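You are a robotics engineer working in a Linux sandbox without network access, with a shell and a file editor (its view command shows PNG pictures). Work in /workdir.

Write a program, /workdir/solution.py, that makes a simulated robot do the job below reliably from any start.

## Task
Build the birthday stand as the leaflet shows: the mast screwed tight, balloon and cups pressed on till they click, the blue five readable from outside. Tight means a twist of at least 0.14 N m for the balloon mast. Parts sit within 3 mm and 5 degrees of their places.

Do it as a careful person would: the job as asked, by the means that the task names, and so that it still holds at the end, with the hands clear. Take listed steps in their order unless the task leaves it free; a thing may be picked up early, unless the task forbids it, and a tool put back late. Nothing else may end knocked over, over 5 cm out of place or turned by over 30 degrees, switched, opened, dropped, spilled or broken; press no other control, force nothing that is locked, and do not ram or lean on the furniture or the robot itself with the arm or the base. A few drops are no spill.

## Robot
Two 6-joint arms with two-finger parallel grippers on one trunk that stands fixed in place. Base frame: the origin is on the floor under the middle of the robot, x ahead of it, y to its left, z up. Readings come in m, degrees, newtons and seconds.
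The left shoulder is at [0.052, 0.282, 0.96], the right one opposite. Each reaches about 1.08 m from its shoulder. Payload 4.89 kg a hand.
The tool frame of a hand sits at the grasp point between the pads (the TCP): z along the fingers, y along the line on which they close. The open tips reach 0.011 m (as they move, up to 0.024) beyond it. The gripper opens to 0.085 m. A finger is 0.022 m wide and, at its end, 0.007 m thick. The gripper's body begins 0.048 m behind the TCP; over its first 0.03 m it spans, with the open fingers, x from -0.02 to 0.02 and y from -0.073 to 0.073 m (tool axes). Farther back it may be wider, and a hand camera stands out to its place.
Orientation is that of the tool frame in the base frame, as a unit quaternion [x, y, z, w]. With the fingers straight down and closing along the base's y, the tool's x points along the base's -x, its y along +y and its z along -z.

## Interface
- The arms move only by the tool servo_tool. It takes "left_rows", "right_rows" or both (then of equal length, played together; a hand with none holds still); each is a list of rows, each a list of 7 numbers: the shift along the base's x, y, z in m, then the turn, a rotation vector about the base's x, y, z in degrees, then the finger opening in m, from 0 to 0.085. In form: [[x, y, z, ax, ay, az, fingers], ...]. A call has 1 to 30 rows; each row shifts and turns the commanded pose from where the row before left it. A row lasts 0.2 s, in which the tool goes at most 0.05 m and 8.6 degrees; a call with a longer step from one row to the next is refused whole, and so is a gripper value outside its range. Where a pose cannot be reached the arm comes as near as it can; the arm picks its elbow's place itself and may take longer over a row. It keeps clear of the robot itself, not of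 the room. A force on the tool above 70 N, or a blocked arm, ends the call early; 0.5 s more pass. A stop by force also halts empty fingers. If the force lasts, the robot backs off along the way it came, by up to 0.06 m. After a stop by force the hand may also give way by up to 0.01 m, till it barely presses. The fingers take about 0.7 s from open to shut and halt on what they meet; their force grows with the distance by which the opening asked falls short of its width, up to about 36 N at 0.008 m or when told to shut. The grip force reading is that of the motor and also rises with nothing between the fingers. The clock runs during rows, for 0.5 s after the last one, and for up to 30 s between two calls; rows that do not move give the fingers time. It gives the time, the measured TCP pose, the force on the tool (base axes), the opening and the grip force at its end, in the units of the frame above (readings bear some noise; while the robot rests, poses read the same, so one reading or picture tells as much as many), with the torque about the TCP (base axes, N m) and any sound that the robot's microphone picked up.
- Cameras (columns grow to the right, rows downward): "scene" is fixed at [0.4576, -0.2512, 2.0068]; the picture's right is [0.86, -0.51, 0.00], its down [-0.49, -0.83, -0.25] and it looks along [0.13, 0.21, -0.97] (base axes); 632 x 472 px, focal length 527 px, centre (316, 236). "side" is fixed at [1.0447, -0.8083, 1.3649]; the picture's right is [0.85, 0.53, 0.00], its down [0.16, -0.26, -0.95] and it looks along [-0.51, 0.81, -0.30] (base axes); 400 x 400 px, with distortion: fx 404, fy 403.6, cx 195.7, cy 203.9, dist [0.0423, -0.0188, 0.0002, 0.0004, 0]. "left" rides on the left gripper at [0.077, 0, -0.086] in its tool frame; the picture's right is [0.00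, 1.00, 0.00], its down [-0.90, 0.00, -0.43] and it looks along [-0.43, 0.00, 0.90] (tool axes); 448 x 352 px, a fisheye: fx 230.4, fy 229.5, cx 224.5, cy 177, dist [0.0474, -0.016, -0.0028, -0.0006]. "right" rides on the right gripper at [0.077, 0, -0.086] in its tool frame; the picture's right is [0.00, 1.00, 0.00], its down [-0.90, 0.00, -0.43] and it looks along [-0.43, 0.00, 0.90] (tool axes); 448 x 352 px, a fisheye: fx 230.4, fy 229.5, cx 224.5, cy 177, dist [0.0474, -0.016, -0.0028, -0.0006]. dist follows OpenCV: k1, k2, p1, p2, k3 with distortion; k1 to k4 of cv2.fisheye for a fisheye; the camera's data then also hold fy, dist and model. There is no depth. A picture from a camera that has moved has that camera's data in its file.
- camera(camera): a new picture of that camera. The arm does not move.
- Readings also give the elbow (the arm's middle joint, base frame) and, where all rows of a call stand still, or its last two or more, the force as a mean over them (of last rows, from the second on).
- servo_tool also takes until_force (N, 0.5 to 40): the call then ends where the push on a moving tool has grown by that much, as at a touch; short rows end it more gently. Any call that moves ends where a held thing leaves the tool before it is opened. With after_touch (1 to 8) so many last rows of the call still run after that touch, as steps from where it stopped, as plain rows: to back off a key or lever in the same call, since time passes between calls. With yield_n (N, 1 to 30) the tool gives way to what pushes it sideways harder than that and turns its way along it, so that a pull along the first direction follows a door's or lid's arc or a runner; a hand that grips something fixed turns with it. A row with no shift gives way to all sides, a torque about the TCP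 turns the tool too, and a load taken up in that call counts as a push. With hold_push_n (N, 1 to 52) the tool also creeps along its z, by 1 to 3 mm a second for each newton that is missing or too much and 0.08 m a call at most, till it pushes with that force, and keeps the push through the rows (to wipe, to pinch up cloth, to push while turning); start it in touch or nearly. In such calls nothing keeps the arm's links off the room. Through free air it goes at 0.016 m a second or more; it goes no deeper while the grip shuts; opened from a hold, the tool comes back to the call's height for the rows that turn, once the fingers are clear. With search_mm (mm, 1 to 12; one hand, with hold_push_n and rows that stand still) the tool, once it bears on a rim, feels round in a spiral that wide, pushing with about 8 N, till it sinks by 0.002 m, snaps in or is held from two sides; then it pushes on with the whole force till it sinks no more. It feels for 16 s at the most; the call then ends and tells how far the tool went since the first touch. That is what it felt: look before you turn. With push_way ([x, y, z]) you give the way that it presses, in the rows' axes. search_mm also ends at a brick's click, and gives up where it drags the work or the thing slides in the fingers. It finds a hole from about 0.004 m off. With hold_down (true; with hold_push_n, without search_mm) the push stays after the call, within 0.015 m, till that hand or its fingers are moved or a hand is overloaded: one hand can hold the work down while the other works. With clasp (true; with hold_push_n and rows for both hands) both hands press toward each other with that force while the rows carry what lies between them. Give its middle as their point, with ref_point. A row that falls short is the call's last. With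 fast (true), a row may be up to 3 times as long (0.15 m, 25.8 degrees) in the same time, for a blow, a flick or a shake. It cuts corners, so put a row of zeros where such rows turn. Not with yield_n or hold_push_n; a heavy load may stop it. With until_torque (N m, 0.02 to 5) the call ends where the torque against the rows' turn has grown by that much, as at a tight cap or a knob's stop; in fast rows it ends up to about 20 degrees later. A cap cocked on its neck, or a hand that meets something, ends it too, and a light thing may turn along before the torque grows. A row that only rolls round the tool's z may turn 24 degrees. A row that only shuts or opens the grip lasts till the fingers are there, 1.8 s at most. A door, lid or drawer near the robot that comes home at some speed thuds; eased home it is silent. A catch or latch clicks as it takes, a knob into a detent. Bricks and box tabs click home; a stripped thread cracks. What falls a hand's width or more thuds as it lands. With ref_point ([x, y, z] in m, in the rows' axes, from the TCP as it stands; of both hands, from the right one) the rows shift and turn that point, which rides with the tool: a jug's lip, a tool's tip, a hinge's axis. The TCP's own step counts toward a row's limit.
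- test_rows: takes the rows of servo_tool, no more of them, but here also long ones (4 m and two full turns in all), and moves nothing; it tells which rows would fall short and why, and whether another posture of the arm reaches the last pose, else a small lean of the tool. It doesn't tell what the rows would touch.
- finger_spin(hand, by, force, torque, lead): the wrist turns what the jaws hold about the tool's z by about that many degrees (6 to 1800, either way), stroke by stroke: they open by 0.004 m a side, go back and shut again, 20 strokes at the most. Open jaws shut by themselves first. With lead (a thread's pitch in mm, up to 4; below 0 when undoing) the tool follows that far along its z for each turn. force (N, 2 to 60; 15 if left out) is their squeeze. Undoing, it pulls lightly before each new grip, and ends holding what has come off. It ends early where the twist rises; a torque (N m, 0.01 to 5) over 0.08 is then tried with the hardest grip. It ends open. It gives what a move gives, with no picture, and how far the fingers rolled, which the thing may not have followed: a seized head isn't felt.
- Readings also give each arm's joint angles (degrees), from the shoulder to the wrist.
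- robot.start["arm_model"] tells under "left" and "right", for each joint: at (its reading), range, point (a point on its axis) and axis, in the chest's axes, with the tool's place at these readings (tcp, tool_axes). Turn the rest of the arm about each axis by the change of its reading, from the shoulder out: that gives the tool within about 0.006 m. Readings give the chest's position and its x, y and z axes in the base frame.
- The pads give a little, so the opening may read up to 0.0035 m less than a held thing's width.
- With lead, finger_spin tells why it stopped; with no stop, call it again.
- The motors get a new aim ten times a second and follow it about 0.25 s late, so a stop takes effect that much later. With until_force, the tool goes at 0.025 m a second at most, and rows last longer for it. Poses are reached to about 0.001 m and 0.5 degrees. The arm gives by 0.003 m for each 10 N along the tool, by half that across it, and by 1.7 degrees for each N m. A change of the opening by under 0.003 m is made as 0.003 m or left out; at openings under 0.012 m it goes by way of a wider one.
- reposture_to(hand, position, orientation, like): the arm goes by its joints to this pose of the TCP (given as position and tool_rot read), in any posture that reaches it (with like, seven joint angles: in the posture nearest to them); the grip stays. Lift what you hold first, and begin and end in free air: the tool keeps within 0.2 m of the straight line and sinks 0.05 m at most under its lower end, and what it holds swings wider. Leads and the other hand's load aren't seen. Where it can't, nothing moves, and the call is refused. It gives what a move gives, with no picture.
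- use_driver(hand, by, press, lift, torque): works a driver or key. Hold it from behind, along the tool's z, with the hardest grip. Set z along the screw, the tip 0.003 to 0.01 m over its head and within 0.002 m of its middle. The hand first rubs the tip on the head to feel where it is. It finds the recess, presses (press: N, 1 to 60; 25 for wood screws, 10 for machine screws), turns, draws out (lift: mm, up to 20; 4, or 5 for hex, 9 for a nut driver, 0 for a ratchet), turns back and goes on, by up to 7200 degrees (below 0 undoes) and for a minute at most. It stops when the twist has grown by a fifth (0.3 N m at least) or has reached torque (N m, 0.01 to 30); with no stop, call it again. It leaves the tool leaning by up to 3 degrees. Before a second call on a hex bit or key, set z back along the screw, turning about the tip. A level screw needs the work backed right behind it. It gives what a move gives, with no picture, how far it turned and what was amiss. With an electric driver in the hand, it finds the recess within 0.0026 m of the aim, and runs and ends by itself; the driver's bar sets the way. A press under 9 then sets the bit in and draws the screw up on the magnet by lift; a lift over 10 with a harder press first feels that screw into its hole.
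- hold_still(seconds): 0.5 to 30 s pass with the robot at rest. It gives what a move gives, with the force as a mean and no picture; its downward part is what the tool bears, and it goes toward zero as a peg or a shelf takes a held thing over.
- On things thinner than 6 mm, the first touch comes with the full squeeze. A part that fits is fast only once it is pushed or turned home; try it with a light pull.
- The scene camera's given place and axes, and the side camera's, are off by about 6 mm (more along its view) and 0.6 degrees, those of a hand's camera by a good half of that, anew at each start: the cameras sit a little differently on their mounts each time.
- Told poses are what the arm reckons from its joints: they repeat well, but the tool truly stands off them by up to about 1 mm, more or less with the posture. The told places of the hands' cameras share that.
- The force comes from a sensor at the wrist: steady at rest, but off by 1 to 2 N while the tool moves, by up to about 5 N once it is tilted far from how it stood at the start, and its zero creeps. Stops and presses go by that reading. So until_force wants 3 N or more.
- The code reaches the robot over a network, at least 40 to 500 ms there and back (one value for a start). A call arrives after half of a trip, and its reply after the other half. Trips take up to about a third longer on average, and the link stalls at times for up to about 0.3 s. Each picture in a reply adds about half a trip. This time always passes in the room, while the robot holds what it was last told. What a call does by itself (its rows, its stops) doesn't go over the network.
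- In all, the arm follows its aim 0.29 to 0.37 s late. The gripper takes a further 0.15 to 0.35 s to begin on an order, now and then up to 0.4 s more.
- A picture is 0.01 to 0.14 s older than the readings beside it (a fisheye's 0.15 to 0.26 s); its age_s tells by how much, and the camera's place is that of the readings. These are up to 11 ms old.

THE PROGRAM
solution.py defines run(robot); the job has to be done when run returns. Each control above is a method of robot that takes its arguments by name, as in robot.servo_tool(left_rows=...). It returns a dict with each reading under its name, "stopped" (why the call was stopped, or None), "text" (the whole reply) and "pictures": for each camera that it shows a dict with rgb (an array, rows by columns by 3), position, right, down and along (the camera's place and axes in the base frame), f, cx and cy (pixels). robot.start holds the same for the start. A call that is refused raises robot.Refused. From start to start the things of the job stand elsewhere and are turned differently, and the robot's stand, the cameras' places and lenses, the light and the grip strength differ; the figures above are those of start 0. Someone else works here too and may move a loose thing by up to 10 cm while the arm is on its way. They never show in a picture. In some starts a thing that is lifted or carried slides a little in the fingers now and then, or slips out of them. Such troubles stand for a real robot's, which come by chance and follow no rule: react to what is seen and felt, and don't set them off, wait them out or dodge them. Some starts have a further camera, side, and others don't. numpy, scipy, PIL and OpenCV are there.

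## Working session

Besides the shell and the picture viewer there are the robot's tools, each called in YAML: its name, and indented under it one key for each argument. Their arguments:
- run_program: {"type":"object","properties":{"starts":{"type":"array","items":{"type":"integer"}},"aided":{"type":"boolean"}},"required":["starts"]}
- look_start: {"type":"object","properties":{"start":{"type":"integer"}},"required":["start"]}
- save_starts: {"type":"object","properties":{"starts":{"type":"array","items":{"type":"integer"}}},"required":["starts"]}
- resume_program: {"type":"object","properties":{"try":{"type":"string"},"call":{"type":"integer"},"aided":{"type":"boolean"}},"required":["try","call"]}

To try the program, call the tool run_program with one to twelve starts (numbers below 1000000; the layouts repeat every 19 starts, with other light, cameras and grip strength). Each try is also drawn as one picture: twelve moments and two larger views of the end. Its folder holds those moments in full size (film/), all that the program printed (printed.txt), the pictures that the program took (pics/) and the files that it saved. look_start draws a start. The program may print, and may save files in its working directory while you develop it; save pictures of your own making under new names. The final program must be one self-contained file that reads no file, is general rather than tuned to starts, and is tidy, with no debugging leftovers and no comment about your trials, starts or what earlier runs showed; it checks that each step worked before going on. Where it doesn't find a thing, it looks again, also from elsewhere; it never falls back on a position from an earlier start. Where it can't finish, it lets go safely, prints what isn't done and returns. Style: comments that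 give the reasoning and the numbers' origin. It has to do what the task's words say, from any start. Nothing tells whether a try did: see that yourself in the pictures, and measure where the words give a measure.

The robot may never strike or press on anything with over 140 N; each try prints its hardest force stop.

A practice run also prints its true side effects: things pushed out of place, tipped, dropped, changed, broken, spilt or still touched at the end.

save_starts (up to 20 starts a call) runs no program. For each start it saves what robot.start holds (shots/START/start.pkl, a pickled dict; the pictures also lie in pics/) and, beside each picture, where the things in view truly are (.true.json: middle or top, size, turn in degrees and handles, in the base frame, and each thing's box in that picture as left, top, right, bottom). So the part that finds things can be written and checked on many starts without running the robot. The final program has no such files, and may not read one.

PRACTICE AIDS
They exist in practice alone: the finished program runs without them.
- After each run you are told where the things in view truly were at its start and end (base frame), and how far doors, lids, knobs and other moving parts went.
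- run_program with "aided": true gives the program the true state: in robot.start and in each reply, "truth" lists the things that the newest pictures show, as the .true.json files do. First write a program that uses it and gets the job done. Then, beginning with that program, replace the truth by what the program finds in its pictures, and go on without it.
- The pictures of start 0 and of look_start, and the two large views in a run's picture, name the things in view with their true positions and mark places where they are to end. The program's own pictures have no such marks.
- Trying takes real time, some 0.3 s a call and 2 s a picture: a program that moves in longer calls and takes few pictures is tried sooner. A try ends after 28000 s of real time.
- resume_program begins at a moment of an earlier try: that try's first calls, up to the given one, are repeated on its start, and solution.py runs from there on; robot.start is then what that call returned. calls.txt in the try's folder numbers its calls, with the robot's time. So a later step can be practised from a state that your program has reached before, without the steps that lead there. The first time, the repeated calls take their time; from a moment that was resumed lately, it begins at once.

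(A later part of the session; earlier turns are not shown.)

```bash
cd /workdir && cat src/e_find.py src/f_table.py
```

```text
# ---------------------------------------------------------------------------------------------
# Finding things: first roughly, by colour and outline, then closely, by their edges
# ---------------------------------------------------------------------------------------------

def guess_stand(view, middle, half):
    """The stand's pose from its rim and its ring of sites, sought within `half` of `middle`, or None."""
    step = 2 * MM
    points, pixels = view.level_map(middle, half + STAND_RADIUS + 0.01, step)
    level = blur(sample(view.log, pixels), 1.0)
    slope = cv2.Sobel(level, -1, 1, 0) + 1j * cv2.Sobel(level, -1, 0, 1)
    # Squaring the slope makes an edge count the same whichever side of it is brighter.
    edges = (slope ** 2).sum(-1) / ((np.abs(slope) ** 2).sum(-1) + 0.04) * view.open_at(pixels)
    ticks = np.arange(-62, 63) * step
    offset = ticks[None, :] + 1j * ticks[:, None]
    ring = np.exp(-0.5 * ((np.abs(offset) - STAND_RADIUS) / step) ** 2)
    kernel = ring * np.exp(2j * np.angle(offset)) / ring.sum()
    rim = cv2.filter2D(edges.real, -1, kernel.real) + cv2.filter2D(edges.imag, -1, kernel.imag)
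    peaks = np.argwhere(rim == ndimage.maximum_filter(rim, 5))
    peaks = peaks[np.argsort(-rim[tuple(peaks.T)])[:6]]

    # Each used site shows a hole or a part; the blank ones and the wood between the sites are plain.
    marks = blur(view.shown['mark'], 3 * MM * view.scale(middle))
    used = np.array([origin(hole.pose) for hole in HOLES])
    plain = origin(site_pose(np.array([*BLANK_SITES * 4, *range(0, 360, 36)], float)))
    turns = turn('z', np.arange(0, 360, 1.5))
    best, best_score = None, 0.45
    for row, column in peaks:
        guesses = pose(points[row, column]) @ turns
        score = rim[row, column]
        for sites, sign in ((used, 1), (plain, -1)):
            at = view.project(carry(guesses, sites))
            seen = view.open_at(at)
            score = score + sign * (np.minimum(sample(marks, at), 0.6) * seen).sum(1) / (seen.sum(1) + 1)
        if score.max() > best_score:
            best, best_score = guesses[score.argmax()], score.max()
    return best


def resting(kind, turned_as, middle, ground):
    """The pose of a part turned in some way, with its middle over a point and resting on the ground."""
    p = pose(middle - carry(turned_as, kind.middle)) @ turned_as
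    return pose((0, 0, ground(kind, p) - kind.lowest(p))) @ p


def match(view, shown, hidden, kind, turns, middle, reach, ground):
    """Slides the outline for each way of resting over the picture near `middle`; gives the best Part.

    Its score is the overlap over the union of outline and colour, which also punishes colour that
    spills out round the outline.
    """
    radius, rim = 22, 30                                    # every part is drawn to the same size, px
    zoom = radius / (kind.radius * view.scale(middle))
    slack = int(reach * view.scale(middle) * zoom) + 1
    centre = view.project(middle)
    ticks = np.arange(-rim - slack, rim + slack + 1) / zoom
    pixels = centre + np.stack(np.meshgrid(ticks, ticks), -1)
    seen = view.open_at(pixels, hidden).astype(np.float32)
    colour = sample(shown if zoom > 0.7 else blur(shown, 0.4 / zoom), pixels) * seen
    best = Part(kind, pose(middle), 0.0)
    for turned_as in turns:
        p = resting(kind, turned_as, middle, ground)
        at = view.project(carry(p, kind.middle))
        fine = paint(np.zeros((2 * (2 * rim + 1),) * 2, np.uint8), map(view.project, Part(kind, p).pieces()),
                     at + 0.5 - (rim + 0.5) / zoom, 2 * zoom)
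        inside = cv2.resize(fine.astype(np.float32), None, fx=0.5, fy=0.5, interpolation=cv2.INTER_AREA)
        halo = cv2.dilate(inside, np.ones((9, 9), np.uint8)) - inside
        overlap, spill, area = (cv2.matchTemplate(a, b, cv2.TM_CCORR)
                                for a, b in ((colour, inside), (colour, halo), (seen, inside)))
        score = overlap / (0.7 * area + 0.3 * inside.sum() + spill + 1e-6)
        row, column = np.unravel_index(score.argmax(), score.shape)
        if score.max() > best.score:
            spot = view.on_level(pixels[rim + row, rim + column], carry(p, kind.middle)[2])
            best = Part(kind, resting(kind, turned_as, spot, ground), float(score.max()))
    return best


def overlap(view, part, hidden):
    """The same score for a part at a given pose."""
    outlines = [view.project(piece) for piece in part.pieces()]
    pixels = np.concatenate(outlines)
    low = np.clip(pixels.min(0) - 6, 0, np.array(view.size[::-1]) - 1).astype(int)
    high = np.maximum(pixels.max(0).astype(int) + 7, low + 1)
    window = np.s_[low[1]:high[1], low[0]:high[0]]
    seen = hidden[window] == 0
    inside = paint(np.zeros(seen.shape, np.uint8), outlines, low)
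    halo = cv2.dilate(inside, np.ones((9, 9), np.uint8)) - inside
    colour = view.shown[part.kind.name][window] * seen
    return float((colour * inside).sum() / ((inside * seen).sum() + (colour * halo).sum() + 30))


def match_any_way(view, shown, hidden, kind, middle, ground):
    """Tries every way of resting and every heading, then the best one more finely."""
    best, best_trust, plain = None, 1.0, False
    for rest in kind.rests:
        upright = abs(rest[2, 2]) > 0.99
        headings = np.arange(0, 360 / len(kind.twins) if upright else 360, 15)
        found = match(view, shown, hidden, kind, turn('z', headings) @ rest, middle, 0.6 * kind.radius, ground)
        trust = 1.0 if rest is kind.rests[0] else 0.8       # an odd way of resting has to be plainly better
        if best is None or found.score * trust > best.score * best_trust:
            best, best_trust, plain = found, trust, upright and kind.round
    if best.score < 0.2:
        return best
    turns = turn('z', [0] if plain else np.arange(-9, 10, 3)) @ pose(axes=best.pose[:3, :3])
    best = match(view, shown, hidden, kind, turns, best.middle, 0.15 * kind.radius, ground)
    return Part(kind, best.pose, best.score * best_trust)


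def detect(view, kind, hidden, allowed, ground, level, tries):
    """Parts of a kind, best first, from the strongest patches of its colour among the allowed pixels."""
    shown = view.shown[kind.name]
    left = shown * allowed * (hidden == 0)
    if not left.any():
        return []
    scale = view.scale(view.on_level(ndimage.center_of_mass(allowed)[::-1], level))
    shrink = min(1.0, 12 / (kind.radius * scale))
    found = []
    for _ in range(tries):
        density = blur(cv2.resize(left, None, fx=shrink, fy=shrink, interpolation=cv2.INTER_AREA),
                       0.3 * kind.radius * scale * shrink)
        if density.max() < 0.08:
            break
        peak = (np.array(np.unravel_index(density.argmax(), density.shape))[::-1] + 0.5) / shrink - 0.5
        middle = view.on_level(peak, level + carry(kind.rests[0], kind.middle)[2] - kind.lowest(kind.rests[0]))
        part = match_any_way(view, shown, hidden, kind, middle, ground)
        spent = np.zeros(view.size, np.uint8)
        cv2.circle(spent, tuple(int(v) for v in peak), int(0.4 * kind.radius * scale) + 1, 1, -1)
        if part.score > 0.2:
            view.cover(part.pieces(), spent)
            if all(length(part.middle - other.middle) > 15 * MM for other in found):
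                found.append(part)
        left = left * (cv2.dilate(spent, np.ones((5, 5), np.uint8)) == 0)
    return sorted(found, key=lambda part: -part.score)


def outline(view, pieces, hidden):
    """Base-frame points along the visible outline of convex pieces, with its outward normals in the picture."""
    points, normals, hulls = [], [], [view.project(piece) for piece in pieces]
    for piece, pixels in zip(pieces, hulls):
        order = cv2.convexHull(pixels.astype(np.float32), returnPoints=False)[:, 0]
        following = np.roll(order, -1)
        sides = pixels[following] - pixels[order]
        ends = np.r_[0, np.cumsum(length(sides))]
        where = np.interp(np.arange(0.5, ends[-1], 1.5), ends, np.arange(len(ends)))
        side, share = where.astype(int), (where % 1)[:, None]
        points.append(piece[order[side]] * (1 - share) + piece[following[side]] * share)
        normals.append(unit(sides[side] @ [[0, -1], [1, 0]]))
    points, normals = np.concatenate(points), np.concatenate(normals)
    pixels = view.project(points)
    keep = view.open_at(pixels + 2 * normals, hidden) & view.open_at(pixels - 2 * normals, hidden)
    if len(pieces) > 1 and keep.any():                      # drop the seams between the pieces
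        corner = pixels[keep].min(0) - 5
        union = paint(np.zeros((3 * (pixels[keep].max(0) + 5 - corner)).astype(int)[::-1], np.uint8), hulls, corner, 3)
        for out in (0.7, 2.0):
            keep &= sample(union, ((pixels + out * normals - corner + 0.5) * 3 - 0.5).round()) == 0
    return points[keep], normals[keep]


def edges_near(view, shown, pixels, normals, reach):
    """The four best edges on each normal: their offsets in pixels, and how well each suits (0 to 1).

    An edge suits if it runs along the outline, and the more so if the part's colour ends there.
    """
    ticks = np.arange(-reach - 2, reach + 2.1, 0.5)
    line = pixels[:, None] + ticks[:, None] * normals[:, None]
    by_column, by_row = (sample(slope, line) for slope in view.slopes)
    nx, ny = normals.T[..., None, None]
    across, lengthwise = length(by_column * nx + by_row * ny), length(by_row * nx - by_column * ny)
    before, here, after = across[:, 3:-5], across[:, 4:-4], across[:, 5:-3]
    own = sample(shown, line)
    suits = (((here > before) & (here >= after)) * ramp(here - lengthwise[:, 4:-4], 0.008, 0.06)
             * (0.55 + 0.45 * own[:, :-8]) * (1 - 0.6 * own[:, 8:]))
    offsets = ticks[4:-4] + 0.25 * (before - after) / np.minimum(before - 2 * here + after, -1e-6) * (suits > 0)
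    best = np.argsort(-suits, axis=1)[:, :4]
    return np.take_along_axis(offsets, best, 1), np.take_along_axis(suits, best, 1)


@dataclass
class Sighting:
    """A part to be fitted in a view, and the pixels that other things hide."""
    view: View
    part: Part
    hidden: np.ndarray
    weight: float = 1.0


def fit_edges(sightings, frames, sigmas, reach):
    """Finds the step that lays the outlines on edges that are at most `reach` pixels off.

    frames(step) gives for each sighting the frame in which its part's pose counts, and sigmas say how
    far each number of the step is expected to stray from zero. Gives the step and the share of the
    visible outline that lies on an edge.
    """
    sigmas = np.asarray(sigmas, float)
    step, random = np.zeros(len(sigmas)), np.random.default_rng(0)         # the step counts in sigmas
    for first, reach in ((True, reach), (False, 3), (False, 2)):
        rows = []
        tried = [frames((step + d) * sigmas) for d in np.r_[[0 * step], 1e-3 * np.eye(len(step))]]
        for s, placed in zip(sightings, np.swapaxes(tried, 0, 1)):
            points, normals = outline(s.view, s.part.pieces(placed[0]), s.hidden)
            if len(points):
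                pixels = s.view.project(carry(placed @ inverse(placed[0]), points))
                rows.append((dot(pixels[1:] - pixels[0], normals).T * 1e3, np.full(len(points), s.weight),
                             *edges_near(s.view, s.view.shown[s.part.kind.name], pixels[0], normals, reach)))
        if sum(len(row[1]) for row in rows) < 15:
            return step * sigmas, 0.0
        slopes, weight, offsets, suits = map(np.concatenate, zip(*rows))
        offsets = offsets + (slopes @ step)[:, None]

        def support(moved, width):
            return suits * np.exp(-0.5 * ((moved[..., None] - offsets) / width) ** 2)

        if first:                           # a narrowing random search, so that a near edge cannot trap the fit
            trials, every = random.normal(size=(500, len(step))), len(weight) // 120 + 1
            for width in np.geomspace(max(reach / 4, 1), 1, 4):
                moved = trials @ slopes[::every].T
                near = suits[::every] * np.exp(-0.5 * ((moved[..., None] - offsets[::every]) / width) ** 2)
                merit = 60 * np.average(near.max(-1), 1, weight[::every]) - 0.5 * dot(trials, trials)
                best = trials[np.argsort(-merit)[:25]]
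                spread = np.linalg.inv(np.eye(len(step)) * 4 + slopes.T @ slopes / (len(slopes) * width ** 2) * 2)
                trials = np.r_[best, np.repeat(best, 12, 0) + random.multivariate_normal(0 * step, spread, 300)]
            step = best[0]
        for width in (1.3, 1.0, 0.8):
            near = support(slopes @ step, width)
            trust = 0.5 * weight * near.max(1)
            edge = np.take_along_axis(offsets, near.argmax(1)[:, None], 1)[:, 0]
            step = np.linalg.solve(slopes.T @ (trust[:, None] * slopes) + np.eye(len(step)), slopes.T @ (trust * edge))
    return step * sigmas, float(np.average(support(slopes @ step, 1.0).max(1), weights=weight))


def settle(views, part, hiddens, about, sigmas, reach=10):
    """Fits one part in several views. It may shift along and turn about the axes of the pose `about`."""
    def moved(step):
        return about @ nudge(step) @ inverse(about)

    step, quality = fit_edges([Sighting(view, part, hidden) for view, hidden in zip(views, hiddens)],
                              lambda step: [moved(step)] * len(views), np.r_[sigmas[:3], np.radians(sigmas[3:])], reach)
    return Part(part.kind, moved(step) @ part.pose, quality)


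def likelier(usual, unusual):
    """Of two fits, the one with more freedom is only believed if it is plainly better."""
    return unusual if unusual.score > usual.score + 0.07 else usual


def slide(view, part, hidden, reach):
    """Fits a part that can only shift and turn on the level, by up to about `reach` pixels."""
    shift = 0.4 * reach / view.scale(part.middle)
    return settle([view], part, [hidden], pose(part.middle),
                  [shift, shift, 1e-6, 1e-4, 1e-4, min(np.degrees(shift / part.kind.radius), 10)], reach)

# ---------------------------------------------------------------------------------------------
# What is known of the table
# ---------------------------------------------------------------------------------------------

LEAST_SCORE = 0.42                          # real parts overlap their outline by 0.5 to 0.9, stray patches by less
LEAST_OVERLAP = 0.3                         # of colour and outline, where much of a part is in shade or glare
LEAST_FIT = 0.35                            # share of an outline that lies on edges when the fit is right
FRONT_OF_ROBOT = 0.26                       # nearer than this, pictures show the robot's own frame


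class Table:
    """The stand, the leaflet, the racks and the parts, as last seen."""

    def __init__(self, level):
        self.level = level
        self.stand = None                   # pose of the middle of its top
        self.leaflet = None
        self.racks = {}
        self.loose = []
        self.mounted = []                   # in the stand's frame
        self.phantoms = []                  # seen from afar, but not there on a closer look
        self.emptied = []                   # points from which parts were taken

    def set_level(self, level):
        """Corrects the table's height. What was placed by the old one has to be seen anew."""
        self.leaflet.pose = pose((level - self.level) * UP) @ self.leaflet.pose
        self.level, self.racks, self.loose = level, {}, []

    def ground(self, kind, p):
        """The height on which a part at about this pose rests: table, stand, rack, or a rack's hole."""
        middle = carry(p, kind.middle)
        if kind.grips and length(middle[:2] - origin(self.stand)[:2]) < STAND_RADIUS:
            return self.level + STAND_HEIGHT
        if kind.grips and any(rack.blocks()[0].distance(np.r_[middle[:2], self.level + 0.01]) < 0
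                              for rack in self.racks.values()):
            return self.level + (RACK_FLOOR if p[2, 2] > 0.9 else RACK_HEIGHT)
        return self.level

    def without(self, *parts):
        """The same record, short of some loose or mounted parts."""
        rest = copy.copy(self)
        rest.loose, rest.mounted = ([p for p in group if p not in parts] for group in (self.loose, self.mounted))
        return rest

    def parts(self):
        """Loose and mounted parts in the base frame."""
        return self.loose + [Part(part.kind, self.stand @ part.pose) for part in self.mounted]

    def boards(self):
        """The flat things that parts stand in, over which the fingertips have to work closely."""
        return ([drum(STAND_RADIUS / MM, -STAND_HEIGHT / MM, 0).at(self.stand)]
                + [block for rack in self.racks.values() for block in rack.blocks()])

    def obstacles(self):
        """All else to keep clear of. What only the scene camera has placed is given more room."""
        return ([drum(4, 0, 12).at(self.stand)] + self.leaflet.blocks(pad=12 * MM)
                + [block for part in self.loose for block in part.blocks(pad=2 * MM)]
                + [block for part in self.mounted for block in part.blocks(self.stand)])

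    def hidden(self, view, point):
        """The pixels in which something nearer may hide a thing at the point."""
        eye = origin(view.pose)
        canvas = view.hidden.copy()
        for part in self.parts():
            if length(part.middle - eye) < length(point - eye):
                view.cover(part.pieces(), canvas)
        return cv2.dilate(canvas, np.ones((3, 3), np.uint8))

    def region(self, view, middle, radius):
        """The pixels that show the table within a radius of a point."""
        rows, columns = np.indices(view.size)[:, ::2, ::2]
        spots = view.on_level(np.stack([columns, rows], -1), self.level + 0.02)
        inside = (length(spots[..., :2] - middle[:2]) < radius) & (spots[..., 0] > FRONT_OF_ROBOT)
        return cv2.resize(inside.astype(np.uint8), view.size[::-1], interpolation=cv2.INTER_NEAREST) > 0

    def fit_stand(self, view, stand, near=None, level=True):
        """Fits the stand by its empty holes and its parts, those near a point counting most.

        Gives its pose and how well the edges agree. To a camera that is not yet calibrated it need
        not seem level, nor at its height.
        """
        taken = [origin(part.pose)[:2] for part in self.mounted]
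        sightings = []
        for mark in ([hole for hole in HOLES if all(length(origin(hole.pose)[:2] - spot) > 0.01 for spot in taken)]
                     + [part for part in self.mounted if part.kind is not CANDLE]):
            middle = carry(stand, mark.middle)
            weight = 1.0 if near is None else 0.25 + 2 * np.exp(-length(middle - near) / 0.04)
            sightings.append(Sighting(view, mark, self.without(mark).hidden(view, middle), weight))
        free = 1e-4 if level else 1.0
        step, quality = fit_edges(sightings, lambda step: [stand @ nudge(step)] * len(sightings),
                                  np.array([2, 2, 5 * free, 15 * free, 15 * free, 15]) * 1e-3, 7)
        return stand @ nudge(step), quality

    def track_stand(self, view, near=None):
        """Corrects the stand's pose if the picture shows it about where it was; tells whether it does."""
        stand, quality = self.fit_stand(view, self.stand, near)
        if quality > LEAST_FIT:
            self.stand = stand
        return quality > LEAST_FIT

    def find_stand(self, view, middle, half, heights=(0,)):
        """The stand's pose, sought afresh within `half` of a point and at these offsets in height, or None."""
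        guesses = [guess_stand(view, np.r_[middle[:2], self.level + STAND_HEIGHT + h], half) for h in heights]
        fits = [self.fit_stand(view, guess, level=len(heights) == 1) for guess in guesses if guess is not None]
        stand, quality = max(fits, key=lambda fit: fit[1], default=(None, 0.0))
        return stand if quality > LEAST_FIT else None

    def find_leaflet(self, view):
        """Finds the leaflet, unless it still is where it was."""
        if self.leaflet is not None and slide(view, self.leaflet, view.hidden, 3).score > 0.45:
            return
        region = self.region(view, origin(self.stand), 0.6)
        fits = []
        for patch in detect(view, LEAFLET, view.hidden, region, self.ground, self.level, 2):
            # Glare beside it can pull the overlap askew, so its edges choose among the headings.
            for facing in heading(patch.middle - origin(self.stand)) - 90 + np.arange(-60, 61, 10):
                guess = match(view, view.shown['leaflet'], view.hidden, LEAFLET, [turn('z', facing)],
                              patch.middle, 0.15, self.ground)
                if guess.score > 0.55:
                    fits.append(slide(view, guess, view.hidden, 20))
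        self.leaflet = max((fit for fit in fits if fit.score > 0.35), key=lambda fit: fit.score, default=self.leaflet)

    def find_racks(self, view):
        """Seeks each rack under the parts that come in it, or where it last was."""
        hidden = view.cover([piece for part in self.parts() for piece in part.pieces()], view.hidden.copy())
        for kind, tenants in zip(RACKS, ((CANDLE,), (STAR, HEART))):
            seeds = [part.middle for part in self.loose if part.kind in tenants]
            seeds = [self.racks[kind].middle] if kind in self.racks else [np.median(seeds, axis=0)] if seeds else []
            for seed in seeds:
                rough = match_any_way(view, view.shown['rack'], hidden, kind, seed, self.ground)
                if rough.score > 0.55:
                    self.racks[kind] = slide(view, rough, hidden, 4)

    def spot(self, view, kinds, middle, radius):
        """The loose parts of some kinds in a region of a picture, the surest first."""
        hidden = view.cover([SHEET.at(self.leaflet.pose).skin(0.05)], view.hidden.copy())
        view.cover([piece for part in self.mounted for piece in part.pieces(self.stand)], hidden)
        hidden = cv2.dilate(hidden, np.ones((5, 5), np.uint8))
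        region = self.region(view, middle, radius)
        rivals = []
        for kind in kinds:
            for rough in detect(view, kind, hidden, region, self.ground, self.level, 10):
                if rough.score > 0.3:       # a real part has both the colour and the edges; glare has no edges
                    fit = slide(view, rough, hidden, 3)
                    doubts = sum(other.kind is kind and length(other.middle - fit.middle) < 15 * MM
                                 for other in self.phantoms if view.fisheye is None)
                    rivals.append(Part(kind, fit.pose, np.sqrt(rough.score * fit.score) * 0.6 ** doubts))
        found, claimed = [], np.zeros(view.size, np.uint8)
        for part in sorted(rivals, key=lambda part: -part.score):      # kinds of like colour: the better fit wins
            own = view.cover(part.pieces(), np.zeros(view.size, np.uint8))
            if part.score > LEAST_SCORE and (own & claimed).sum() < 0.5 * own.sum():
                found.append(part)
                claimed |= own
        return found

    def note(self, found, wanted):
        """Takes in newly seen parts. Those seen earlier stay until more of their kind are known than there are."""
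        earlier = [old for old in self.loose if all(length((old.middle - new.middle)[:2]) > 20 * MM for new in found)]
        self.loose = [part for kind, count in wanted.items()
                      for part in [part for part in found + earlier if part.kind is kind][:count]]
```

```bash
cd /workdir && cat src/g_arms.py src/h_plan.py
```

```text
# ---------------------------------------------------------------------------------------------
# Moving the arms
# ---------------------------------------------------------------------------------------------

# Swung outward and high, the arms hide nothing on the table from the scene camera.
PARKED = np.array([-30.0, -15, 75, 60, 90, 0])
# How far a point of the arm or hand moves at most for a turn of each joint, m per radian.
LEVERS = np.array([0.9, 0.9, 0.6, 0.35, 0.25, 0.11])
TRANSIT_GAP = 14 * MM                       # room kept on a long move, where the arm lags and cuts corners
TRANSIT_HEIGHT = 70 * MM                    # clears loose parts even where someone has moved them


def stride(a, b):
    return np.radians(np.abs(a - b)) @ LEVERS


def between(a, b, count):
    """Poses evenly along the straight way from a to b, both included."""
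    share = np.linspace(0, 1, count)[:, None]
    spin = Rotation.from_matrix(b[:3, :3] @ a[:3, :3].T).as_rotvec()
    return pose(origin(a) + share * (origin(b) - origin(a)), Rotation.from_rotvec(share * spin).as_matrix() @ a[:3, :3])


def arm_blocks(hand, q, opening):
    tool, rods = arm_at(hand, q)
    return [rod(*r) for r in rods] + [block.at(tool) for block in gripper_blocks(opening)]


class Shape:
    """One arm as padded points, with its fingers at each of the openings and perhaps a load."""

    def __init__(self, hand, openings, load=None):
        self.hand = hand
        points, pads = zip(*(gripper_points(round(opening, 3)) for opening in openings))
        if load is not None:
            points, pads = (*points, carry(load.pose, load.kind.skin)), (*pads, np.zeros(len(load.kind.skin)))
        self.points, unique = np.unique(np.concatenate(points), axis=0, return_index=True)
        self.pads = np.concatenate(pads)[unique]

    def at(self, q):
        tool, rods = arm_at(self.hand, q)
        share = np.linspace(0, 1, 8)[:, None]
        links = [a[..., None, :] + share * (b - a)[..., None, :] for a, b, _ in rods]
        return (np.concatenate([carry(tool, self.points)] + links, -2),
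                np.r_[self.pads, np.repeat([radius for _, _, radius in rods], len(share))])


def find_route(shape, start, goal, blocks, table):
    """Joint postures to pass on the way to the goal: the shortest clear chain of straight joint moves."""
    def clear(a, b):
        q = np.linspace(a, b, int(stride(a, b) / 0.022) + 2)
        points, pads = shape.at(q)
        hand = points[:, :len(shape.points)]
        gone = np.r_[0, np.cumsum(length(np.diff(hand, axis=0)).mean(1))]
        # An end may lie closer to things than a long move should; the demand grows from there.
        for room, wanted, slope in ((hand[..., 2].min(1) - table, TRANSIT_HEIGHT, 0.5),
                                    ((points[..., 2] - pads).min(1) - table, TRANSIT_GAP, 0.1),
                                    (gaps(points, pads, blocks), TRANSIT_GAP, 0.1)):
            need = np.full(len(q), wanted)
            if a is start:
                need = np.minimum(need, room[0] - 1.5 * MM + slope * np.maximum(gone - 0.02, 0))
            if b is goal:
                need = np.minimum(need, room[-1] - 1.5 * MM + slope * np.maximum(gone[-1] - gone - 0.02, 0))
            if (room < need).any():
                return False
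        return True

    stops = [PARKED]
    for end, other in ((start, goal), (goal, start)):
        tool = arm_at(shape.hand, end)[0]
        ways = [UP * h for h in (0.03, 0.06, 0.1, 0.15, 0.22)] + [-z_axis(tool) * h for h in (0.04, 0.09)]
        q, slack = joints_for(shape.hand, pose(ways) @ tool)
        raised = [end - lift * np.array([0, 1, 0, 1, 0, 0]) for lift in (10, 20, 30)]
        stops += list(q[slack > 0]) + raised + [np.r_[r[:3], other[3:]] for r in raised]
    scatter = np.random.default_rng(0).normal(size=(60, 6)) * [20, 10, 15, 20, 20, 40]
    stops += list(np.linspace(start, goal, 60) + scatter - [0, 15, 0, 15, 0, 0])
    nodes = [start, goal] + [np.clip(q, JOINT_LOW, JOINT_HIGH) for q in stops]
    queue, reached = [(0.0, 0.0, [0])], set()
    while queue:
        _, cost, path = heapq.heappop(queue)
        here = nodes[path[-1]]
        if path[-1] in reached or (len(path) > 1 and not clear(nodes[path[-2]], here)):
            continue
        if here is goal:
            return [nodes[i] for i in path[1:]]
        reached.add(path[-1])
        for i in set(range(len(nodes))) - reached:
            further = cost + stride(here, nodes[i]) + 0.1       # each stop costs about as long as 0.1 m
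            heapq.heappush(queue, (further + stride(nodes[i], goal), further, path + [i]))
    return None


class Arms:
    """The robot's controls in terms of poses, with what each hand was last told and holds."""

    def __init__(self, robot):
        self.robot = robot
        self.reading = robot.start
        self.order = {hand: min(self.width(hand), 0.085) for hand in HANDS}
        self.load = dict.fromkeys(HANDS)
        self.heard = []
        self.unloaded = 0.0

    def tool(self, hand):
        return pose(self.reading[hand + '_position'], Rotation.from_quat(self.reading[hand + '_tool_rot']).as_matrix())

    def joints(self, hand):
        q = joints_for(hand, self.tool(hand))[0]
        q[5] += 360 * round((self.reading[hand + '_joint angles'][-1] - q[5]) / 360)    # the wrist may be wound further
        return q

    def width(self, hand):
        return self.reading[hand + '_gripper_width']

    def force(self, hand):
        return np.array(self.reading[hand + '_force'])

    def blocks(self, hand):
        return arm_blocks(hand, self.joints(hand), self.width(hand))

    def call(self, control, **arguments):
        try:
            self.reading = getattr(self.robot, control)(**arguments)
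        except self.robot.Refused as refusal:
            raise Setback(f'{control} was refused: {refusal}') from refusal
        self.heard.append(str(self.reading.get('heard')))
        return self.reading

    def clicked(self):
        return any(word in sound for sound in self.heard for word in ('snap', 'click'))

    def play(self, hand, steps, **options):
        """Runs rows (shift and rotation vector); tells whether they ran to their end."""
        rows = [[*map(float, step), float(self.order[hand])] for step in steps]
        for first in range(0, len(rows), 30):
            if self.call('servo_tool', **{hand + '_rows': rows[first:first + 30]}, **options)['stopped']:
                return False
        return True

    def rest(self, hand, rows=2, **options):
        return self.play(hand, np.zeros((rows, 6)), **options)

    def set_fingers(self, hand, opening):
        self.order[hand] = opening
        self.rest(hand, 1)

    def follow(self, hand, path, pace, **options):
        """Follows path(count), a list of poses, with as few rows as the pace (m a row) allows."""
        count = 2
        while True:
            poses = path(count)
            shifts = np.diff(origin(poses), axis=0)
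            spins = Rotation.from_matrix((poses[1:] @ inverse(poses[:-1]))[:, :3, :3]).as_rotvec(degrees=True)
            excess = max(length(shifts).max() / pace, length(spins).max() / 8.3)    # a row may turn 8.6 degrees
            if excess <= 1:
                return self.play(hand, np.c_[shifts, spins], **options)
            count = max(count + 1, int((count - 1) * min(excess, 4)) + 1)

    def line(self, hand, goal, pace=0.02, **options):
        here = self.tool(hand)
        return self.follow(hand, lambda count: between(here, goal, count), pace, **options)

    def shift(self, hand, way, pace=0.02, **options):
        return self.line(hand, pose(way) @ self.tool(hand), pace, **options)

    def travel(self, hand, goal, table):
        """Moves to the joint posture `goal`, round what is on the table and round the other arm."""
        start = self.joints(hand)
        if stride(start, goal) > 2 * MM:
            shape = Shape(hand, [self.width(hand)], self.load[hand])
            blocks = table.boards() + table.obstacles() if table.leaflet else []
            route = find_route(shape, start, goal, blocks + self.blocks(OTHER[hand]), table.level)
            if route is None:
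                raise Setback(f'no clear way for the {hand} arm')
            for stop in route:
                here = self.joints(hand)
                if not self.follow(hand, lambda count: arm_at(hand, np.linspace(here, stop, count))[0], 0.045):
                    raise Setback(f'the {hand} arm was stopped on its way: {self.reading["stopped"]}')


# ---------------------------------------------------------------------------------------------
# Choosing grips, hand-overs and viewpoints. Costs are on one scale, where 1 is a mild drawback.
# ---------------------------------------------------------------------------------------------

BACK_OFF = 55 * MM                          # the straight way into and out of a grip
LIFT = 30 * MM                              # takes any part out of its hole in a rack
HOVER = 32 * MM                             # this far over its seat, a held part leaves the seat in view
MARGINS = {20 * MM: 0.0, 10 * MM: 0.7}      # by how much the open fingers exceed the part, and the cost
RELEASE = 10 * MM                           # by how much they open to let go
HAND_OVER_COST = 4.0

_AROUND = turn('z', np.arange(0, 360, 30))
ATTITUDES = np.concatenate([_AROUND @ DOWN] + [(_AROUND[:, None] @ turn('y', tilt) @ _AROUND @ DOWN).reshape(-1, 4, 4)
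                                               for tilt in (20, 40, 60, 80)])


@dataclass
class Option:
    """A pose for a hand, with what it costs."""
    cost: float
    hand: str
    tool: np.ndarray = None
    opening: float = 0.0
    grip: Grip = None


def cheapest(options):
    return min(options, key=lambda option: option.cost)


def backed(tool, distance):
    return tool @ pose((0, 0, -distance))


def raised(tool, height):
    return pose(height * UP) @ tool


def tilt(tool):
    return angle(z_axis(tool), -UP)


def hovering(tool, kind):
    """From the tool's pose with a part at home, its pose for a look at both the part and the seat."""
    away = 15 * MM * unit(tool[..., :3, 0] * [1, 1, 0])
    return pose((kind.entry - kind.seat + HOVER) * UP - away) @ tool


def strain(hand, tools):
    """The cost of the postures alone: infinite out of reach, and rising toward the joints' limits."""
    slack = joints_for(hand, tools)[1]
    return np.where(slack > 0, (tilt(tools) / 45) ** 2 + 1.5 * ramp(slack, 20, 0) ** 2, np.inf)


def crowding(shape, tools, table, wanted=15 * MM):
    """The cost of how near the arm comes to things; infinite if it may touch them."""
    points, pads = shape.at(joints_for(shape.hand, tools)[0])
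    beside = gaps(points, pads, table.obstacles(), wanted)
    below = np.minimum(gaps(points, pads, table.boards(), wanted), (points[..., 2] - pads).min(-1) - table.level)
    cost = 4 * ramp(beside, wanted, 0) ** 2 + ramp(below, wanted / 4, 0)
    return np.where((beside > wanted / 15) & (below > wanted / 30), cost, np.inf)


def best_way(shape, ways, table):
    """Of several ways, each a stack of poses that begins with the grip, the cheapest as an Option."""
    costs = strain(shape.hand, ways).max(-1)
    best = Option(np.inf, shape.hand)
    for index in np.argsort(costs):
        if costs[index] >= best.cost:
            break
        cost = costs[index] + crowding(shape, ways[index], table).max()
        if cost < best.cost:
            best = Option(cost, shape.hand, ways[index, 0])
    return best


def nearest(tools, tool):
    """Of like poses, those within 20 degrees of an earlier choice, if there is one."""
    return tools if tool is None else tools[swing(tools, tool) < max(20, swing(tools, tool).min() + 1)]


def way_to_take(table, part, hand, grip, like=None):
    tools = nearest(part.pose @ part.kind.twins @ grip.tool, like)
    tools = tools[tilt(tools) < 62]
    ways = np.stack([backed(tools, d) for d in np.linspace(0, BACK_OFF, 4)] + [raised(tools, LIFT)], 1)
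    best = Option(np.inf, hand)
    for margin, penalty in MARGINS.items():
        if len(ways) and best.cost > penalty + strain(hand, ways).max(-1).min():
            found = best_way(Shape(hand, [grip.width, grip.width + margin]), ways, table.without(part))
            best = cheapest([best, Option(found.cost + penalty + grip.cost, hand, found.tool, grip.width + margin, grip)])
    return best


def way_to_place(table, goal, hand, held, width, like=None):
    """How a hand sets a part home, given the part's pose in the tool frame."""
    kind = goal.kind
    tools = nearest(table.stand @ goal.pose @ kind.twins @ inverse(held), like)
    if tilt(tools[0]) > kind.lean + (0 if like is None else 8):     # a measured hold is never quite the planned one
        return Option(np.inf, hand)
    ways = np.stack([tools, backed(tools, BACK_OFF / 2), backed(tools, BACK_OFF),
                     raised(tools, kind.entry - kind.seat + 5 * MM), hovering(tools, kind)], 1)
    return best_way(Shape(hand, [width, width + RELEASE]), ways, table)


def ways_to_place(table, goal, hand):
    """For each grip that serves to place the part, how the hand would do it; the cheapest first."""
    options = []
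    for grip in goal.kind.grips:
        way = way_to_place(table, goal, hand, inverse(grip.tool), grip.width)
        options.append(Option(way.cost + grip.cost, hand, way.tool, grip=grip))
    return sorted((option for option in options if option.cost < np.inf), key=lambda option: option.cost)


def way_to_press(table, goal, hand):
    """How the shut fingertips come down on top of a part that is at its place."""
    top = goal.kind.body[:, 2].max() + fingertip(0)
    tools = table.stand @ goal.pose @ pose(top * UP) @ ATTITUDES[tilt(ATTITUDES) < 1]
    return best_way(Shape(hand, [0]), np.stack([tools, raised(tools, LIFT)], 1), table.without(goal))


def way_to_put_down(table, hand, load, width):
    """How a hand lays its load on the table, at a free spot between the stand and where parts came from."""
    kind, middle = load.kind, origin(table.stand)
    spots = np.array([spot for end in table.emptied for spot in np.linspace(end, middle, 8)[:4]])
    spots[:, 2] = table.level
    room = gaps(spots[:, None], kind.radius, table.boards() + table.obstacles(), 0.05)
    rests = [resting(kind, turn('z', a) @ rest, spots[room.argmax()], table.ground)
             for rest in kind.rests[:2] for a in range(0, 360, 30)]
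    tools = (np.array(rests)[:, None] @ kind.twins @ inverse(load.pose)).reshape(-1, 4, 4)
    tools = raised(tools[tilt(tools) < 62], 3 * MM)
    return best_way(Shape(hand, [width, width + RELEASE]), np.stack([tools, raised(tools, LIFT), backed(tools, BACK_OFF)], 1), table)


def way_to_pass(table, giver, load, width, grip):
    """Where two hands meet so that the taker gets `grip` on the giver's load: an Option for each, or None."""
    taker, opening = OTHER[giver], grip.width + 16 * MM
    shapes = Shape(giver, [width, width + RELEASE], load), Shape(taker, [grip.width, opening])
    # First the grippers alone: the taker comes in, then the giver opens and draws back.
    relative = load.pose @ load.kind.twins @ grip.tool
    giving = [block.at(pose((0, 0, -d))) for w, d in ((width, 0), (width + RELEASE, 0), (width + RELEASE, 0.02))
              for block in gripper_blocks(w)]
    room = np.min([gaps(carry(backed(relative, d), shapes[1].points), shapes[1].pads, giving, 0.01)
                   for d in (0, 0.02)], axis=0)
    chosen = np.argsort(-room)[:4]
    chosen = chosen[room[chosen] > 2 * MM]
    if not len(chosen):
        return None
    # Then the arms, low over the stand, so that a part that slips out stays on the table.
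    offsets = np.array(list(itertools.product((-0.14, -0.07, 0), (-0.08, 0, 0.08), (0.1, 0.16, 0.22))))
    gives = (pose(origin(table.stand) + offsets)[:, None] @ ATTITUDES).reshape(-1, 4, 4)
    costs = strain(giver, gives) + strain(giver, backed(gives, BACK_OFF))
    costs = costs / 2 + np.repeat(6 * length(offsets), len(ATTITUDES))
    gives, costs = gives[costs < np.inf], costs[costs < np.inf]
    takes = gives[:, None] @ relative[chosen]
    costs = (costs[:, None] + np.maximum(strain(taker, takes), strain(taker, backed(takes, BACK_OFF)))
             + 2 * ramp(room[chosen], 0.01, 0))
    for index, twin in zip(*np.unravel_index(np.argsort(costs, axis=None)[:400], costs.shape)):
        give, take = gives[index], takes[index, twin]
        if costs[index, twin] == np.inf:
            break
        if all(crowding(shape, np.array([tool, backed(tool, BACK_OFF)]), table, wanted=0.03).max() < 1
               for shape, tool in zip(shapes, (give, take))) and arms_apart(shapes, (give, take)):
            return (Option(costs[index, twin], giver, give), Option(costs[index, twin], taker, take, opening, grip))
    return None


def arms_apart(shapes, tools):
    """Whether each arm and hand keeps well off the other arm's links."""
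    postures = [joints_for(shape.hand, tool)[0] for shape, tool in zip(shapes, tools)]
    return all(gaps(*shapes[a].at(postures[a]), [rod(*r) for r in arm_at(shapes[b].hand, postures[b])[1]]) > 0.025
               for a, b in ((0, 1), (1, 0)))


def plan_hand_over(table, goal, giver, load, width, placings=None):
    """The cheapest hand-over after which the other hand can place the load: Options for both, or None."""
    for placing in (ways_to_place(table, goal, OTHER[giver]) if placings is None else placings)[:8]:
        meeting = way_to_pass(table, giver, load, width, placing.grip)
        if meeting:
            meeting[0].cost += placing.cost
            return meeting
    return None


def plan_taking(table, part, goal, hands=HANDS):
    """The best way to take a part, counting in what it then costs to get it home."""
    table = table.without(part)
    placings = {hand: ways_to_place(table, goal, hand) for hand in HANDS}
    best = Option(np.inf, hands[0])
    for placing in sorted((p for hand in hands for p in placings[hand]), key=lambda p: p.cost):
        if placing.cost < best.cost:
            way = way_to_take(table, part, placing.hand, placing.grip)
            way.cost += placing.cost - placing.grip.cost
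            best = cheapest([best, way])
    if best.cost > HAND_OVER_COST + 2:
        ways = [way_to_take(table, part, hand, grip) for hand in hands for grip in part.kind.grips]
        for way in sorted(ways, key=lambda way: way.cost):
            if way.cost + HAND_OVER_COST + 2 < best.cost:
                meeting = plan_hand_over(table, goal, way.hand, Part(part.kind, inverse(way.grip.tool)),
                                         way.grip.width, placings[OTHER[way.hand]])
                way.cost += HAND_OVER_COST + (meeting[0].cost / 2 if meeting else np.inf)
                best = cheapest([best, way])
    return best


def viewpoint(table, shape, point, distance, likes, subject=None):
    """A tool pose from which the hand's camera has a free view of a point, turned nearly like one of `likes`."""
    attitudes = ATTITUDES[tilt(ATTITUDES) < 65]
    unlike = swing(attitudes[:, None], likes).min(1)
    tools, costs = [], []
    for farther, higher in itertools.product((1, 1.25, 1.6), (0, 16)):      # the point may be higher in the picture
        spot = origin(HAND_CAMERA @ turn('x', higher) @ pose((0, 0, farther * distance)))
        tools.append(pose(point) @ attitudes @ pose(-spot))
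        costs.append(strain(shape.hand, tools[-1]) / 2 + (unlike / 35) ** 2 + 3 * (farther - 1) + higher / 32)
    tools, costs = np.concatenate(tools), np.concatenate(costs)
    best = Option(np.inf, shape.hand)
    for index in np.argsort(costs):
        if costs[index] >= best.cost:
            break
        sight = np.linspace(point, origin(tools[index] @ HAND_CAMERA), 16)[2:]
        cost = (costs[index] + crowding(shape, tools[index], table, wanted=0.04)
                + 3 * ramp(gaps(sight, 0, table.without(subject).obstacles()), 0.02, 0.005))
        if cost < best.cost:
            best = Option(cost, shape.hand, tools[index])
    if best.tool is None:
        raise Setback(f'the {shape.hand} camera cannot get a view of {np.round(point, 2)}')
    return best.tool
```

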